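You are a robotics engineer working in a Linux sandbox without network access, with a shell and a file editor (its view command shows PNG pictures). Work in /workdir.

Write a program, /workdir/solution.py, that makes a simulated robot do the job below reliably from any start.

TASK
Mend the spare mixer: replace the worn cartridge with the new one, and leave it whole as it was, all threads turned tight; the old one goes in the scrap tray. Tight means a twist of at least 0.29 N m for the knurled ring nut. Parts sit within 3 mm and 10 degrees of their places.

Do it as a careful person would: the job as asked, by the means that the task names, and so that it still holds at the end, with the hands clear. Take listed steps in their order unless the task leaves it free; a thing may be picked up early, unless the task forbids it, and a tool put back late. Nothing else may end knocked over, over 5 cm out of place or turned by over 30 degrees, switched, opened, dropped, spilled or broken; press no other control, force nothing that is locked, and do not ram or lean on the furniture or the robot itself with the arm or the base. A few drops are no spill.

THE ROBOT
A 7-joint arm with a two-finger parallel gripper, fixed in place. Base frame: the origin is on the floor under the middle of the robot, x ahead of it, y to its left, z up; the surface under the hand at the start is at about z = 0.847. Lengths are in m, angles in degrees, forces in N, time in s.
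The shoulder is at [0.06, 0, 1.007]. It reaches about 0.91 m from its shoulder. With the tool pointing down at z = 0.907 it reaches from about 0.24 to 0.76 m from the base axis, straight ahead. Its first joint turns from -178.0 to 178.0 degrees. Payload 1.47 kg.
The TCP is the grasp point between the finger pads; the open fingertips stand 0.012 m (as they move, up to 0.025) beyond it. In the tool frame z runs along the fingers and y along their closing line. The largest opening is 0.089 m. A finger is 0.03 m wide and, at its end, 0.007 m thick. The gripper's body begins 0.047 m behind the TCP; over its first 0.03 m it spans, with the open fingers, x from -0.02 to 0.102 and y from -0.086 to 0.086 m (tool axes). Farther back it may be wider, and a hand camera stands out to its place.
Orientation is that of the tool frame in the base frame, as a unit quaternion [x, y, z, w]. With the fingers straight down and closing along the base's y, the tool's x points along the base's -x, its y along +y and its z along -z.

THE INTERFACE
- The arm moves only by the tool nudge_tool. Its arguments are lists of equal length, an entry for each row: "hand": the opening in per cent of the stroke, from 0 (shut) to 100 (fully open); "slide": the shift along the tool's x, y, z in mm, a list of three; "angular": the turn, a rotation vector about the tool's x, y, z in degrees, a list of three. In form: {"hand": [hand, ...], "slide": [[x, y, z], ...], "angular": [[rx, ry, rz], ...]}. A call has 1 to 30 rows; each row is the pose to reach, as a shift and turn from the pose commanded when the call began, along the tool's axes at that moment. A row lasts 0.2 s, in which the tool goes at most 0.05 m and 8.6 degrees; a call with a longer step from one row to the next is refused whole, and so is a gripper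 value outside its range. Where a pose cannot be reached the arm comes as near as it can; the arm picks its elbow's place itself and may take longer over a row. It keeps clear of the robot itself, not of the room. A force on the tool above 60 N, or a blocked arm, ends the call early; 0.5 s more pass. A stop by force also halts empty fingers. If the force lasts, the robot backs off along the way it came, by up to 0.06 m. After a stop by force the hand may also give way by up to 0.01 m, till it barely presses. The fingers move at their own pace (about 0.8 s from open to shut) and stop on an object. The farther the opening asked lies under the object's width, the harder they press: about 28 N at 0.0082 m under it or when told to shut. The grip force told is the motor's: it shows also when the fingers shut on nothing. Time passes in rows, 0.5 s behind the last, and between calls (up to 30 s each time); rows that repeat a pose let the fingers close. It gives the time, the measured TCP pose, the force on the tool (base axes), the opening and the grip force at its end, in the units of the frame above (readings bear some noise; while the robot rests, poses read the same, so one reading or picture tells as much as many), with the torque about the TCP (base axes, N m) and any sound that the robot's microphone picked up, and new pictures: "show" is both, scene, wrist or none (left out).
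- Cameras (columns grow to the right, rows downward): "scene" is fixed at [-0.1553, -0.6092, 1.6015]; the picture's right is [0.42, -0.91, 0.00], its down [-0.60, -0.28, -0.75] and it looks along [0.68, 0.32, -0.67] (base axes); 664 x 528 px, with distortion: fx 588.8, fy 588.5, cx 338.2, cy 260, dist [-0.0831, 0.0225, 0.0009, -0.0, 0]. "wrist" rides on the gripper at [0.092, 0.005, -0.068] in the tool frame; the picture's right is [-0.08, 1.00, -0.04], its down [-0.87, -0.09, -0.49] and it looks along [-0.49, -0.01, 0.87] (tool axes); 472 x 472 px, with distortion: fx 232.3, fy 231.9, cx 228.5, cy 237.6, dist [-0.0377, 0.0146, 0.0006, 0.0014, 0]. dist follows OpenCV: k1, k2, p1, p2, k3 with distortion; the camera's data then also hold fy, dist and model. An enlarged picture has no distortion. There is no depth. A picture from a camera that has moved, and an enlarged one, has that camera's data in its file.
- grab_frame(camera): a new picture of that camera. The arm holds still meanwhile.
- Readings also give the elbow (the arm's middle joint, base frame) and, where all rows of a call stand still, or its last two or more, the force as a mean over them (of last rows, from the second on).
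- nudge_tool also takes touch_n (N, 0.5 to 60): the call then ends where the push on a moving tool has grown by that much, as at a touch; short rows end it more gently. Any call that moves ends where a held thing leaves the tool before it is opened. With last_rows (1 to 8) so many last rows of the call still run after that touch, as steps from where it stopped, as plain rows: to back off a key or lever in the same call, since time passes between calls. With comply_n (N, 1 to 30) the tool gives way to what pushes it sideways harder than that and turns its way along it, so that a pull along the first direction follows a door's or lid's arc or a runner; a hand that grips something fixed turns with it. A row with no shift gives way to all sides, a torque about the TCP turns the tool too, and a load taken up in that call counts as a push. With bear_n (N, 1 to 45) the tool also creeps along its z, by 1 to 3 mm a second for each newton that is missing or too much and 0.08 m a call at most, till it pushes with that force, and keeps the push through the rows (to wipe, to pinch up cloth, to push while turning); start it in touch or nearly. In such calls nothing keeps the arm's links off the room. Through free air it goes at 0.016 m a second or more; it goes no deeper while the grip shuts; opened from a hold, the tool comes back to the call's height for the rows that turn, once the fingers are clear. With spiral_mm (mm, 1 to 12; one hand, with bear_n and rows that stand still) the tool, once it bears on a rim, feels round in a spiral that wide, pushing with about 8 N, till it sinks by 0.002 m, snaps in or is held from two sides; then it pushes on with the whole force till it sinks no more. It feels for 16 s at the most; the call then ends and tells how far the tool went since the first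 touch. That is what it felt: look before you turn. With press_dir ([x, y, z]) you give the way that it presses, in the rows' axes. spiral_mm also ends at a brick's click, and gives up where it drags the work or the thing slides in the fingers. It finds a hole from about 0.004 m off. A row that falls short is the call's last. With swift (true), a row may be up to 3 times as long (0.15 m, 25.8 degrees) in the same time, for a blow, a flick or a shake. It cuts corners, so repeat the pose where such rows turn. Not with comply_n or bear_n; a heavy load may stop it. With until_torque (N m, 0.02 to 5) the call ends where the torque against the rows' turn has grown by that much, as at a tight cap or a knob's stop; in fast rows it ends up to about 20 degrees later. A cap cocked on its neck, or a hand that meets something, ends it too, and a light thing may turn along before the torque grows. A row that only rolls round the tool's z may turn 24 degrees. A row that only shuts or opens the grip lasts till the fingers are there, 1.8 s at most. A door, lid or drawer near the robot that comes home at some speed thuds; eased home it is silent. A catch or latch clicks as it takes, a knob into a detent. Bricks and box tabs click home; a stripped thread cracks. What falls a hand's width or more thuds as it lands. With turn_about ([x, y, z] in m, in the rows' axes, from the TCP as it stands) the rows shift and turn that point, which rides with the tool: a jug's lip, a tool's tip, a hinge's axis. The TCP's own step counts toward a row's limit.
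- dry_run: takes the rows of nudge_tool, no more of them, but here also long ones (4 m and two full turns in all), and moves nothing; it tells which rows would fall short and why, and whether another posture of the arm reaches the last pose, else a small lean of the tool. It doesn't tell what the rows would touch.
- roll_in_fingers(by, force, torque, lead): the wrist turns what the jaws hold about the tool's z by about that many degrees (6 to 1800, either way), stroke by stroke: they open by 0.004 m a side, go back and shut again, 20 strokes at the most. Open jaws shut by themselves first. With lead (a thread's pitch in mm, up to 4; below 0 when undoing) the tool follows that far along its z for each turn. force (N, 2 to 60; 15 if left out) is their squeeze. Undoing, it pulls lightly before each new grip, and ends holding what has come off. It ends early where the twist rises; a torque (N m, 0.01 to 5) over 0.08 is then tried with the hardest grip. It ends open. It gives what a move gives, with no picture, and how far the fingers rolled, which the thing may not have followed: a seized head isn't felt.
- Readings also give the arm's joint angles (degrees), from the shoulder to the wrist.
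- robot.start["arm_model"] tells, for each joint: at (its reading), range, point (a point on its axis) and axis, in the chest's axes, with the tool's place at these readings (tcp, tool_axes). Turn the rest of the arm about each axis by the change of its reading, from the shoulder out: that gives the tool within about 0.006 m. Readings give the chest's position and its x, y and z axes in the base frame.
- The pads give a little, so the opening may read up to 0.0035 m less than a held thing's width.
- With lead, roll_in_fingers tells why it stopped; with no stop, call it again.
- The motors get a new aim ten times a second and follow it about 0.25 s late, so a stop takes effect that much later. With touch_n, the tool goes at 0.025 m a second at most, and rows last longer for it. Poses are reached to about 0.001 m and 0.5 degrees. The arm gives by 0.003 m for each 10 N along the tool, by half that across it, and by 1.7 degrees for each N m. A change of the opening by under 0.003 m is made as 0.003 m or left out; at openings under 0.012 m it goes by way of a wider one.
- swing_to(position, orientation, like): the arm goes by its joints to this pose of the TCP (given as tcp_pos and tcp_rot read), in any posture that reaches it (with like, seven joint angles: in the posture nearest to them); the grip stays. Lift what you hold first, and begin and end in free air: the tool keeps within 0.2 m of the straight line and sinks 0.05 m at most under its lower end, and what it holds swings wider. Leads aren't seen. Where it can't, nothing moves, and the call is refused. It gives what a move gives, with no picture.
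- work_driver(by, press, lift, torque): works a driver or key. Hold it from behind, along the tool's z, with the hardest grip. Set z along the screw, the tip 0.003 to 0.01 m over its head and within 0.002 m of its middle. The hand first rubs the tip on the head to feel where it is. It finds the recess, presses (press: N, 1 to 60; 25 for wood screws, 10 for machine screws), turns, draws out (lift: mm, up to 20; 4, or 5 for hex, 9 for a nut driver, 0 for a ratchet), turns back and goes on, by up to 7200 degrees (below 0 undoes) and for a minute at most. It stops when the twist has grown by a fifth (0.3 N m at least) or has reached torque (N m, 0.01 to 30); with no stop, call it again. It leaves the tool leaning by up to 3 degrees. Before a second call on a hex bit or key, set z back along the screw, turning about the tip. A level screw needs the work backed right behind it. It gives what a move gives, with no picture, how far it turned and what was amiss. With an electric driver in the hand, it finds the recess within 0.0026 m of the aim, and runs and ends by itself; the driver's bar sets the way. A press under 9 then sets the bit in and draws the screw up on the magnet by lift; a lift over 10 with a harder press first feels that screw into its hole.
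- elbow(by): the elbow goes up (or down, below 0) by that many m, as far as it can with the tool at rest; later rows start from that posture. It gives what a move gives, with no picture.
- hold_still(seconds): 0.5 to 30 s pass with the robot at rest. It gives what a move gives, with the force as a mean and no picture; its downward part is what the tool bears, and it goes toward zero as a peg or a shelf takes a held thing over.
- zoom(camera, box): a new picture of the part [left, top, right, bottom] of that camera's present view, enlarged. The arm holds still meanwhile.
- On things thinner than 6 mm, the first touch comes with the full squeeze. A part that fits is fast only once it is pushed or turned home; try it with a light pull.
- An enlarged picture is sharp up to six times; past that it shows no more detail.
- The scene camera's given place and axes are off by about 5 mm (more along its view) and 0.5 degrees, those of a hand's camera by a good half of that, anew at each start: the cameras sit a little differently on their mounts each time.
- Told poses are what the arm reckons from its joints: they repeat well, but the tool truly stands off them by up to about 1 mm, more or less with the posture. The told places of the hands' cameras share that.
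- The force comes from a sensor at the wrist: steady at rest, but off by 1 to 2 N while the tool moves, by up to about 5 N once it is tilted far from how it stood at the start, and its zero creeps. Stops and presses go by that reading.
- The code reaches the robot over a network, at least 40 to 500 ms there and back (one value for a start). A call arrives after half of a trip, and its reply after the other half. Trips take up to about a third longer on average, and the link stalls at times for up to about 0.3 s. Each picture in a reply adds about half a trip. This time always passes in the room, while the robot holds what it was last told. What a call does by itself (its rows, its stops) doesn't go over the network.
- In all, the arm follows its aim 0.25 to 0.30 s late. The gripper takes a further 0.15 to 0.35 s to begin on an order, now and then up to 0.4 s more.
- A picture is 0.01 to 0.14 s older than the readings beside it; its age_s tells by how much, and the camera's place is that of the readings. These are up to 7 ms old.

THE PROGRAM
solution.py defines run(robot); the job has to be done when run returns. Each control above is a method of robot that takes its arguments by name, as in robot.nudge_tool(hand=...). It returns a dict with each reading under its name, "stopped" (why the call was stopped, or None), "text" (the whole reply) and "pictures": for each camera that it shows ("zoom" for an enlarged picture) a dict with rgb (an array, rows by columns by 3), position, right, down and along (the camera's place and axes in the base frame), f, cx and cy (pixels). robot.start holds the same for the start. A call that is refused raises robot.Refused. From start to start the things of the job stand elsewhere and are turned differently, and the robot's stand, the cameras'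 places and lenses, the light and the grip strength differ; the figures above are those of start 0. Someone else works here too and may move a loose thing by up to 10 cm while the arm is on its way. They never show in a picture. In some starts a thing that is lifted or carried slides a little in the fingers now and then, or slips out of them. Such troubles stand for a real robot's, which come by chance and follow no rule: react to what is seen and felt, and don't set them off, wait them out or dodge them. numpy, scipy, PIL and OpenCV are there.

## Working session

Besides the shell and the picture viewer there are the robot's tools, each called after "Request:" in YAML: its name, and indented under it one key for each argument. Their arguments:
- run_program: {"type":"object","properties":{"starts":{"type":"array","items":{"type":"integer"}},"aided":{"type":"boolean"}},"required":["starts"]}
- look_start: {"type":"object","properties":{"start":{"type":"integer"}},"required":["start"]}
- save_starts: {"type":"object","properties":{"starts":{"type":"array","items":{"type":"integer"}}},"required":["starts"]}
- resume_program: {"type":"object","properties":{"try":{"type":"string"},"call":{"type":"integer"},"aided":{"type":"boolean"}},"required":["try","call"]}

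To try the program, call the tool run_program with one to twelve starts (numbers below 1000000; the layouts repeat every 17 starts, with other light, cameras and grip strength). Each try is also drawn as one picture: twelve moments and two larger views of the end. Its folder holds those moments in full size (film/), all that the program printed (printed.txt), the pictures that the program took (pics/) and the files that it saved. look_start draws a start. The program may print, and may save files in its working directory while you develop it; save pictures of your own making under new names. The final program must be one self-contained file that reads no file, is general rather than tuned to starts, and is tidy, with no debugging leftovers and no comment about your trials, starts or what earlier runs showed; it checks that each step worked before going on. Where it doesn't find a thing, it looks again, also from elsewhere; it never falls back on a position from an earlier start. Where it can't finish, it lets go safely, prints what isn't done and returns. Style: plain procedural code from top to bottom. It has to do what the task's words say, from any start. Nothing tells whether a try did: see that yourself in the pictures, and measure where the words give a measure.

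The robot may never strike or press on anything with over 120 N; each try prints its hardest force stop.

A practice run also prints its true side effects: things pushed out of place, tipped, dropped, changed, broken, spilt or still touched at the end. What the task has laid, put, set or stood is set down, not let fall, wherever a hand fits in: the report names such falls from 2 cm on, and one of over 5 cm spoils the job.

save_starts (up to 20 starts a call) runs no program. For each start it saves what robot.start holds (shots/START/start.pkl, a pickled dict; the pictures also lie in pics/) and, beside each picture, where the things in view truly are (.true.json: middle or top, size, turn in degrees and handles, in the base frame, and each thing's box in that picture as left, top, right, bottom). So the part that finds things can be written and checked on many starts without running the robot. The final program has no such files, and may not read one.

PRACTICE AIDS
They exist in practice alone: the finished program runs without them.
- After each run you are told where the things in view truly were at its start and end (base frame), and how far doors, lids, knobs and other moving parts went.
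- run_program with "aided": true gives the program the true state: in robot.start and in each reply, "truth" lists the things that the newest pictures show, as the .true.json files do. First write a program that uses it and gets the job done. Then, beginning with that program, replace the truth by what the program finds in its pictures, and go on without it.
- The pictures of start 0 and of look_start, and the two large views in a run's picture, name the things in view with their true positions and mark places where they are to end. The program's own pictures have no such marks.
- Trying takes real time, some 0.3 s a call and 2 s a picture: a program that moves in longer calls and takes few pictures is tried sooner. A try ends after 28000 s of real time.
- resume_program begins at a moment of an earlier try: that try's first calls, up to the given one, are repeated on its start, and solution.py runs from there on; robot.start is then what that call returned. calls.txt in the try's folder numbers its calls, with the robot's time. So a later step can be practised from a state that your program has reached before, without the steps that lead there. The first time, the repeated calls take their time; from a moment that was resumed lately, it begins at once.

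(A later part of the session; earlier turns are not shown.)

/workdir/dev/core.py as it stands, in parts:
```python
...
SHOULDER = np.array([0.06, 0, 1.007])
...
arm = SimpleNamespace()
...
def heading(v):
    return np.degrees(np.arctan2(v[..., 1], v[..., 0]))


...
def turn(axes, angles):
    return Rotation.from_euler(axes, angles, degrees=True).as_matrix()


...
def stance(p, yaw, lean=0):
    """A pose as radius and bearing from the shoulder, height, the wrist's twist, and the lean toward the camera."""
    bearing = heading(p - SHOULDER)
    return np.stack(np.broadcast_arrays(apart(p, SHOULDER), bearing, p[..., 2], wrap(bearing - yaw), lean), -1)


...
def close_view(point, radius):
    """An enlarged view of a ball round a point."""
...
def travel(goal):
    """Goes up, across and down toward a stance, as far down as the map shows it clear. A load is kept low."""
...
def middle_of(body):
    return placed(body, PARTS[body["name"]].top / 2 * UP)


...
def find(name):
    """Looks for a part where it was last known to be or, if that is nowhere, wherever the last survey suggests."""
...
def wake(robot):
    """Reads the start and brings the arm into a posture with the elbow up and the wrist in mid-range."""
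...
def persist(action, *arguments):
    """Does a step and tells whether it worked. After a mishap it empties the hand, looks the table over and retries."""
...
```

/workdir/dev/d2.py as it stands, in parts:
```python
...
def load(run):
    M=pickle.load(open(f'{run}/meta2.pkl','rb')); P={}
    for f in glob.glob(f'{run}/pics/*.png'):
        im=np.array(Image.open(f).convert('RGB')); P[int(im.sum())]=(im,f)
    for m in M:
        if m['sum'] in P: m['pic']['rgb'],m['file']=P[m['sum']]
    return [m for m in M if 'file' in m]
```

Request:
run_program:
  starts: [3060,3062,3063,3064,3065,3067,3068,3070,3071,3073,3074,3076]

```text
start 3060: the program ran to its end; ended at 1114 s after 578 calls; force stops 0; side effects: none; picture: runs/037_start3060/film.png
truly, at the start (base frame, m): new cartridge middle [0.296, -0.338, 0.879], turned 178.0 degrees; chrome shroud middle [0.491, -0.304, 0.953], turned -134.0 degrees; mixer lever middle [0.471, -0.284, 0.989], turned -134.0 degrees; scrap tray top [0.362, -0.493, 0.852], turned -146.0 degrees; deodorant can middle [0.312, -0.24, 0.933], turned -88.0 degrees; mini conditioner middle [0.145, -0.388, 0.894], turned -132.0 degrees
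truly, at the end (base frame, m): new cartridge middle [0.49, -0.303, 0.96], turned -134.0 degrees; knurled ring nut middle [0.491, -0.304, 0.951], turned -45.0 degrees; chrome shroud middle [0.491, -0.304, 0.953], turned -134.0 degrees; mixer lever middle [0.471, -0.283, 0.989], turned -135.0 degrees; worn cartridge middle [0.36, -0.492, 0.883], turned -134.0 degrees; scrap tray top [0.362, -0.493, 0.852], turned -146.0 degrees; deodorant can middle [0.312, -0.24, 0.933], turned -88.0 degrees; plaster box middle [0.648, -0.164, 0.908], turned 58.0 degrees
Trouble: the views are not centred on the mixer.
The new cartridge is home, +0.0 mm off the former height.
The nut is tightened to 0.4 N m, -1.6 mm off the former height.
The shroud is home, -0.1 mm off the former height.
The lever is home, -0.1 mm off the former height.
The mixer is mended.

start 3062: the program ran to its end; ended at 1551 s after 762 calls; force stops 0; side effects: none; picture: runs/037_start3062/film.png
truly, at the start (base frame, m): new cartridge middle [0.248, -0.48, 0.793], turned 89.0 degrees; chrome shroud middle [0.427, -0.522, 0.873], turned -149.0 degrees; mixer lever middle [0.411, -0.495, 0.913], turned -149.0 degrees; scrap tray top [0.241, -0.648, 0.762], turned 83.0 degrees; hand cream tube middle [0.321, -0.361, 0.831], turned -133.0 degrees
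truly, at the end (base frame, m): new cartridge middle [0.426, -0.52, 0.881], turned -149.0 degrees; knurled ring nut middle [0.427, -0.522, 0.871], turned 39.0 degrees; chrome shroud middle [0.427, -0.522, 0.873], turned -149.0 degrees; mixer lever middle [0.411, -0.495, 0.913], turned -149.0 degrees; worn cartridge middle [0.241, -0.649, 0.797], turned 44.0 degrees; scrap tray top [0.241, -0.648, 0.762], turned 83.0 degrees; soap refill bottle middle [0.588, -0.512, 0.864], turned -161.0 degrees; hand cream tube middle [0.321, -0.361, 0.831], turned -133.0 degrees; scrap tray middle [0.241, -0.648, 0.771], turned 83.0 degrees
Trouble: the nut slipped out of the fingers.
Trouble: the nut slipped out of the fingers.
The new cartridge is home, -0.2 mm off the former height.
The nut is tightened to 0.4 N m, +0.2 mm off the former height.
The shroud is home, +0.0 mm off the former height.
The lever is home, +0.1 mm off the former height.
The mixer is mended.

start 3063: the program ran to its end; ended at 1426 s after 719 calls; force stops 0; side effects: none; picture: runs/037_start3063/film.png
truly, at the start (base frame, m): new cartridge middle [0.426, 0.553, 0.753], turned 156.0 degrees; chrome shroud middle [0.297, 0.622, 0.828], turned -36.0 degrees; mixer lever middle [0.28, 0.599, 0.865], turned -36.0 degrees; scrap tray top [0.496, 0.452, 0.725], turned 80.0 degrees
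truly, at the end (base frame, m): new cartridge middle [0.296, 0.621, 0.835], turned -37.0 degrees; knurled ring nut middle [0.297, 0.622, 0.826], turned 35.0 degrees; chrome shroud middle [0.297, 0.622, 0.828], turned -36.0 degrees; mixer lever middle [0.279, 0.599, 0.865], turned -37.0 degrees; worn cartridge middle [0.496, 0.453, 0.757], turned -105.0 degrees; scrap tray top [0.496, 0.452, 0.725], turned 80.0 degrees; leaflet middle [0.47, 0.824, 0.849], turned -30.0 degrees
The new cartridge is home, +0.4 mm off the former height.
The nut is tightened to 0.4 N m, +0.0 mm off the former height.
The shroud is home, +0.1 mm off the former height.
The lever is home, -0.3 mm off the former height.
The mixer is mended.

start 3064: the program ran to its end; ended at 1037 s after 549 calls; force stops 0; side effects: none; picture: runs/037_start3064/film.png
truly, at the start (base frame, m): new cartridge middle [0.389, -0.243, 0.813], turned -3.0 degrees; chrome shroud middle [0.504, -0.332, 0.895], turned -132.0 degrees; mixer lever middle [0.48, -0.31, 0.935], turned -132.0 degrees; scrap tray top [0.332, -0.404, 0.782], turned -151.0 degrees; scrap tray middle [0.332, -0.404, 0.791], turned -151.0 degrees
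truly, at the end (base frame, m): new cartridge middle [0.503, -0.331, 0.903], turned -132.0 degrees; knurled ring nut middle [0.504, -0.332, 0.893], turned -24.0 degrees; chrome shroud middle [0.504, -0.332, 0.895], turned -132.0 degrees; mixer lever middle [0.481, -0.31, 0.935], turned -133.0 degrees; worn cartridge middle [0.331, -0.405, 0.817], turned -120.0 degrees; scrap tray top [0.332, -0.404, 0.782], turned -151.0 degrees; leaflet middle [0.701, -0.546, 0.922], turned -117.0 degrees; scrap tray middle [0.332, -0.404, 0.791], turned -151.0 degrees; toothbrush cup middle [0.426, -0.602, 0.831], turned 131.0 degrees
The new cartridge is home, +0.0 mm off the former height.
The nut is tightened to 0.4 N m, -0.7 mm off the former height.
The shroud is home, -0.1 mm off the former height.
The lever is home, +0.0 mm off the former height.
The mixer is mended.

start 3065: the program ran to its end; ended at 1323 s after 634 calls; force stops 0; side effects: none; picture: runs/037_start3065/film.png
truly, at the start (base frame, m): new cartridge middle [0.452, -0.415, 0.837], turned 158.0 degrees; chrome shroud middle [0.544, -0.324, 0.916], turned -127.0 degrees; mixer lever middle [0.52, -0.306, 0.956], turned -127.0 degrees; scrap tray top [0.33, -0.502, 0.807], turned -113.0 degrees
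truly, at the end (base frame, m): new cartridge middle [0.543, -0.323, 0.924], turned -127.0 degrees; knurled ring nut middle [0.544, -0.324, 0.914], turned -143.0 degrees; chrome shroud middle [0.544, -0.324, 0.916], turned -127.0 degrees; mixer lever middle [0.519, -0.307, 0.956], turned -125.0 degrees; worn cartridge middle [0.329, -0.5, 0.841], turned -151.0 degrees; scrap tray top [0.33, -0.502, 0.807], turned -113.0 degrees
The new cartridge is home, -0.2 mm off the former height.
The nut is tightened to 0.4 N m, -1.4 mm off the former height.
The shroud is home, +0.0 mm off the former height.
Trouble: the part is not between the fingers.
Trouble: the lever is not where it was looked for.
The lever is home, -0.2 mm off the former height.
The mixer is mended.

start 3067: the program ran to its end; ended at 1250 s after 664 calls; force stops 0; side effects: none; picture: runs/037_start3067/film.png
truly, at the start (base frame, m): new cartridge middle [0.536, -0.459, 0.683], turned -126.0 degrees; chrome shroud middle [0.623, -0.395, 0.746], turned -136.0 degrees; mixer lever middle [0.606, -0.377, 0.777], turned -136.0 degrees; scrap tray top [0.485, -0.565, 0.659], turned 127.0 degrees; bath salt box middle [0.37, -0.274, 0.702], turned -59.0 degrees; deodorant can middle [0.326, -0.454, 0.732], turned 18.0 degrees
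truly, at the end (base frame, m): new cartridge middle [0.622, -0.394, 0.752], turned -133.0 degrees; knurled ring nut middle [0.623, -0.395, 0.744], turned -73.0 degrees; chrome shroud middle [0.623, -0.395, 0.746], turned -138.0 degrees; mixer lever middle [0.606, -0.377, 0.777], turned -136.0 degrees; worn cartridge middle [0.457, -0.561, 0.686], turned 120.0 degrees; scrap tray top [0.485, -0.565, 0.659], turned 127.0 degrees; leaflet middle [0.808, -0.607, 0.777], turned -145.0 degrees; bath salt box middle [0.37, -0.274, 0.702], turned -59.0 degrees; scrap tray middle [0.485, -0.565, 0.667], turned 127.0 degrees; deodorant can middle [0.326, -0.454, 0.732], turned 18.0 degrees
Trouble: the worn cartridge slipped out of the fingers.
The new cartridge is home, +0.5 mm off the former height.
The nut is tightened to 0.4 N m, -0.8 mm off the former height.
The shroud is home, +0.1 mm off the former height.
The lever is home, +0.2 mm off the former height.
The mixer is mended.

start 3068: the program ran to its end; ended at 1648 s after 793 calls; force stops 0; side effects: none; picture: runs/037_start3068/film.png
truly, at the start (base frame, m): new cartridge middle [0.44, -0.384, 0.691], turned 118.0 degrees; chrome shroud middle [0.597, -0.239, 0.755], turned -128.0 degrees; mixer lever middle [0.576, -0.222, 0.787], turned -128.0 degrees; scrap tray top [0.385, -0.464, 0.668], turned -141.0 degrees; scrap tray middle [0.385, -0.464, 0.676], turned -141.0 degrees
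truly, at the end (base frame, m): new cartridge middle [0.596, -0.238, 0.761], turned -133.0 degrees; knurled ring nut middle [0.597, -0.239, 0.753], turned -135.0 degrees; chrome shroud middle [0.597, -0.239, 0.755], turned -113.0 degrees; mixer lever middle [0.576, -0.221, 0.787], turned -131.0 degrees; worn cartridge middle [0.388, -0.463, 0.695], turned 150.0 degrees; scrap tray top [0.385, -0.464, 0.668], turned -141.0 degrees; leaflet middle [0.798, -0.403, 0.796], turned -120.0 degrees; bath salt box middle [0.43, -0.052, 0.712], turned -63.0 degrees
Trouble: the shroud slipped out of the fingers.
The new cartridge is home, -0.2 mm off the former height.
Trouble: the nut slipped out of the fingers.
The nut is tightened to 0.4 N m, -1.3 mm off the former height.
The shroud is home, +0.0 mm off the former height.
The lever is home, +0.0 mm off the former height.
The mixer is mended.

start 3070: the program ran to its end; ended at 2235 s after 984 calls; force stops 0; side effects: none; picture: runs/037_start3070/film.png
truly, at the start (base frame, m): new cartridge middle [0.427, -0.373, 0.725], turned -148.0 degrees; chrome shroud middle [0.569, -0.275, 0.799], turned -127.0 degrees; mixer lever middle [0.546, -0.258, 0.835], turned -127.0 degrees; scrap tray top [0.516, -0.508, 0.697], turned -134.0 degrees; hand cream tube middle [0.294, -0.253, 0.768], turned 34.0 degrees; scrap tray middle [0.516, -0.508, 0.706], turned -134.0 degrees
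truly, at the end (base frame, m): new cartridge middle [0.568, -0.274, 0.806], turned -127.0 degrees; knurled ring nut middle [0.569, -0.275, 0.797], turned 46.0 degrees; chrome shroud middle [0.569, -0.275, 0.799], turned -70.0 degrees; mixer lever middle [0.546, -0.257, 0.835], turned -128.0 degrees; worn cartridge middle [0.517, -0.507, 0.729], turned 135.0 degrees; scrap tray top [0.516, -0.508, 0.697], turned -134.0 degrees; hand cream tube middle [0.294, -0.253, 0.768], turned 34.0 degrees; scrap tray middle [0.516, -0.508, 0.706], turned -134.0 degrees
Trouble: the lever slipped out of the fingers.
Trouble: the lever is not where it was looked for.
Trouble: the lever slipped out of the fingers.
Trouble: the lever slipped out of the fingers.
Trouble: the part is not between the fingers.
Trouble: the lever is not where it was looked for.
Trouble: the shroud slipped out of the fingers.
Trouble: the hand met something on its way.
The new cartridge is home, +0.6 mm off the former height.
The nut is tightened to 0.4 N m, -0.2 mm off the former height.
The shroud is home, -0.1 mm off the former height.
The lever is home, +0.4 mm off the former height.
The mixer is mended.

start 3071: the program ran to its end; ended at 1364 s after 628 calls; force stops 0; side effects: none; picture: runs/037_start3071/film.png
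truly, at the start (base frame, m): new cartridge middle [0.536, -0.388, 0.847], turned -156.0 degrees; chrome shroud middle [0.579, -0.227, 0.922], turned -124.0 degrees; mixer lever middle [0.555, -0.211, 0.96], turned -124.0 degrees; scrap tray top [0.445, -0.465, 0.819], turned -9.0 degrees
truly, at the end (base frame, m): new cartridge middle [0.578, -0.226, 0.93], turned -122.0 degrees; knurled ring nut middle [0.579, -0.227, 0.921], turned 105.0 degrees; chrome shroud middle [0.579, -0.227, 0.922], turned -63.0 degrees; mixer lever middle [0.555, -0.211, 0.96], turned -123.0 degrees; worn cartridge middle [0.444, -0.463, 0.852], turned -102.0 degrees; scrap tray top [0.445, -0.465, 0.819], turned -9.0 degrees; hand cream tube middle [0.396, -0.232, 0.889], turned -25.0 degrees; leaflet middle [0.781, -0.493, 0.964], turned -108.0 degrees; scrap tray middle [0.445, -0.465, 0.828], turned -9.0 degrees
The new cartridge is home, +0.0 mm off the former height.
The nut is tightened to 0.4 N m, -0.3 mm off the former height.
Trouble: the shroud slipped out of the fingers.
Trouble: the shroud is not where it was looked for.
The shroud is home, +0.3 mm off the former height.
The lever is home, +0.0 mm off the former height.
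The mixer is mended.

start 3073: the program ran to its end; ended at 1103 s after 538 calls; force stops 0; side effects: none; picture: runs/037_start3073/film.png
truly, at the start (base frame, m): new cartridge middle [0.149, -0.604, 0.798], turned 136.0 degrees; chrome shroud middle [0.232, -0.515, 0.868], turned -168.0 degrees; mixer lever middle [0.226, -0.489, 0.902], turned -168.0 degrees; scrap tray top [0.03, -0.629, 0.772], turned 148.0 degrees; mini lotion middle [0.086, -0.398, 0.816], turned 8.0 degrees; scrap tray middle [0.03, -0.629, 0.78], turned 148.0 degrees
truly, at the end (base frame, m): new cartridge middle [0.232, -0.514, 0.875], turned -167.0 degrees; knurled ring nut middle [0.232, -0.515, 0.866], turned -8.0 degrees; chrome shroud middle [0.232, -0.515, 0.868], turned -167.0 degrees; mixer lever middle [0.226, -0.489, 0.902], turned -168.0 degrees; worn cartridge middle [0.031, -0.628, 0.802], turned -180.0 degrees; scrap tray top [0.03, -0.629, 0.772], turned 148.0 degrees; mini lotion middle [0.086, -0.398, 0.816], turned 8.0 degrees; leaflet middle [0.286, -0.833, 0.901], turned -154.0 degrees; scrap tray middle [0.03, -0.629, 0.78], turned 148.0 degrees
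The new cartridge is home, +0.2 mm off the former height.
The nut is tightened to 0.4 N m, -0.2 mm off the former height.
The shroud is home, +0.2 mm off the former height.
The lever is home, -0.2 mm off the former height.
The mixer is mended.

start 3074: the program ran to its end; ended at 1198 s after 550 calls; force stops 0; side effects: none; picture: runs/037_start3074/film.png
truly, at the start (base frame, m): new cartridge middle [0.303, -0.436, 0.668], turned 33.0 degrees; chrome shroud middle [0.465, -0.386, 0.73], turned -138.0 degrees; mixer lever middle [0.446, -0.366, 0.761], turned -138.0 degrees; scrap tray top [0.348, -0.575, 0.645], turned 152.0 degrees; toothbrush cup middle [0.278, -0.3, 0.687], turned 74.0 degrees; toothpaste tube middle [0.178, -0.393, 0.717], turned 139.0 degrees
truly, at the end (base frame, m): new cartridge middle [0.464, -0.385, 0.736], turned -139.0 degrees; knurled ring nut middle [0.465, -0.386, 0.728], turned -112.0 degrees; chrome shroud middle [0.465, -0.386, 0.73], turned -137.0 degrees; mixer lever middle [0.447, -0.366, 0.761], turned -138.0 degrees; worn cartridge middle [0.349, -0.572, 0.671], turned -149.0 degrees; scrap tray top [0.348, -0.575, 0.645], turned 152.0 degrees; toothbrush cup middle [0.278, -0.3, 0.687], turned 74.0 degrees; scrap tray middle [0.348, -0.575, 0.652], turned 152.0 degrees; toothpaste tube middle [0.178, -0.393, 0.717], turned 139.0 degrees; leaflet middle [0.598, -0.705, 0.761], turned -125.0 degrees
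The new cartridge is home, -0.4 mm off the former height.
The nut is tightened to 0.4 N m, -0.8 mm off the former height.
The shroud is home, +0.0 mm off the former height.
The lever is home, +0.0 mm off the former height.
The mixer is mended.

start 3076: the program ran to its end; ended at 1077 s after 575 calls; force stops 0; side effects: none; picture: runs/037_start3076/film.png
truly, at the start (base frame, m): new cartridge middle [0.451, -0.575, 0.622], turned 133.0 degrees; chrome shroud middle [0.52, -0.422, 0.683], turned -135.0 degrees; mixer lever middle [0.501, -0.402, 0.714], turned -135.0 degrees; scrap tray top [0.271, -0.568, 0.598], turned 102.0 degrees; toothbrush cup middle [0.24, -0.296, 0.641], turned -115.0 degrees; scrap tray middle [0.271, -0.568, 0.605], turned 102.0 degrees; soap refill bottle middle [0.04, -0.678, 0.688], turned -23.0 degrees
truly, at the end (base frame, m): new cartridge middle [0.519, -0.421, 0.69], turned -136.0 degrees; knurled ring nut middle [0.52, -0.422, 0.682], turned 46.0 degrees; chrome shroud middle [0.52, -0.422, 0.683], turned -135.0 degrees; mixer lever middle [0.502, -0.402, 0.714], turned -137.0 degrees; worn cartridge middle [0.273, -0.563, 0.625], turned -166.0 degrees; scrap tray top [0.271, -0.568, 0.598], turned 102.0 degrees; leaflet middle [0.719, -0.632, 0.716], turned -124.0 degrees; toothbrush cup middle [0.24, -0.296, 0.641], turned -115.0 degrees; scrap tray middle [0.271, -0.568, 0.605], turned 102.0 degrees
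The new cartridge is home, +0.6 mm off the former height.
The nut is tightened to 0.4 N m, -0.1 mm off the former height.
The shroud is home, +0.0 mm off the former height.
The lever is home, +0.1 mm off the former height.
The mixer is mended.
```

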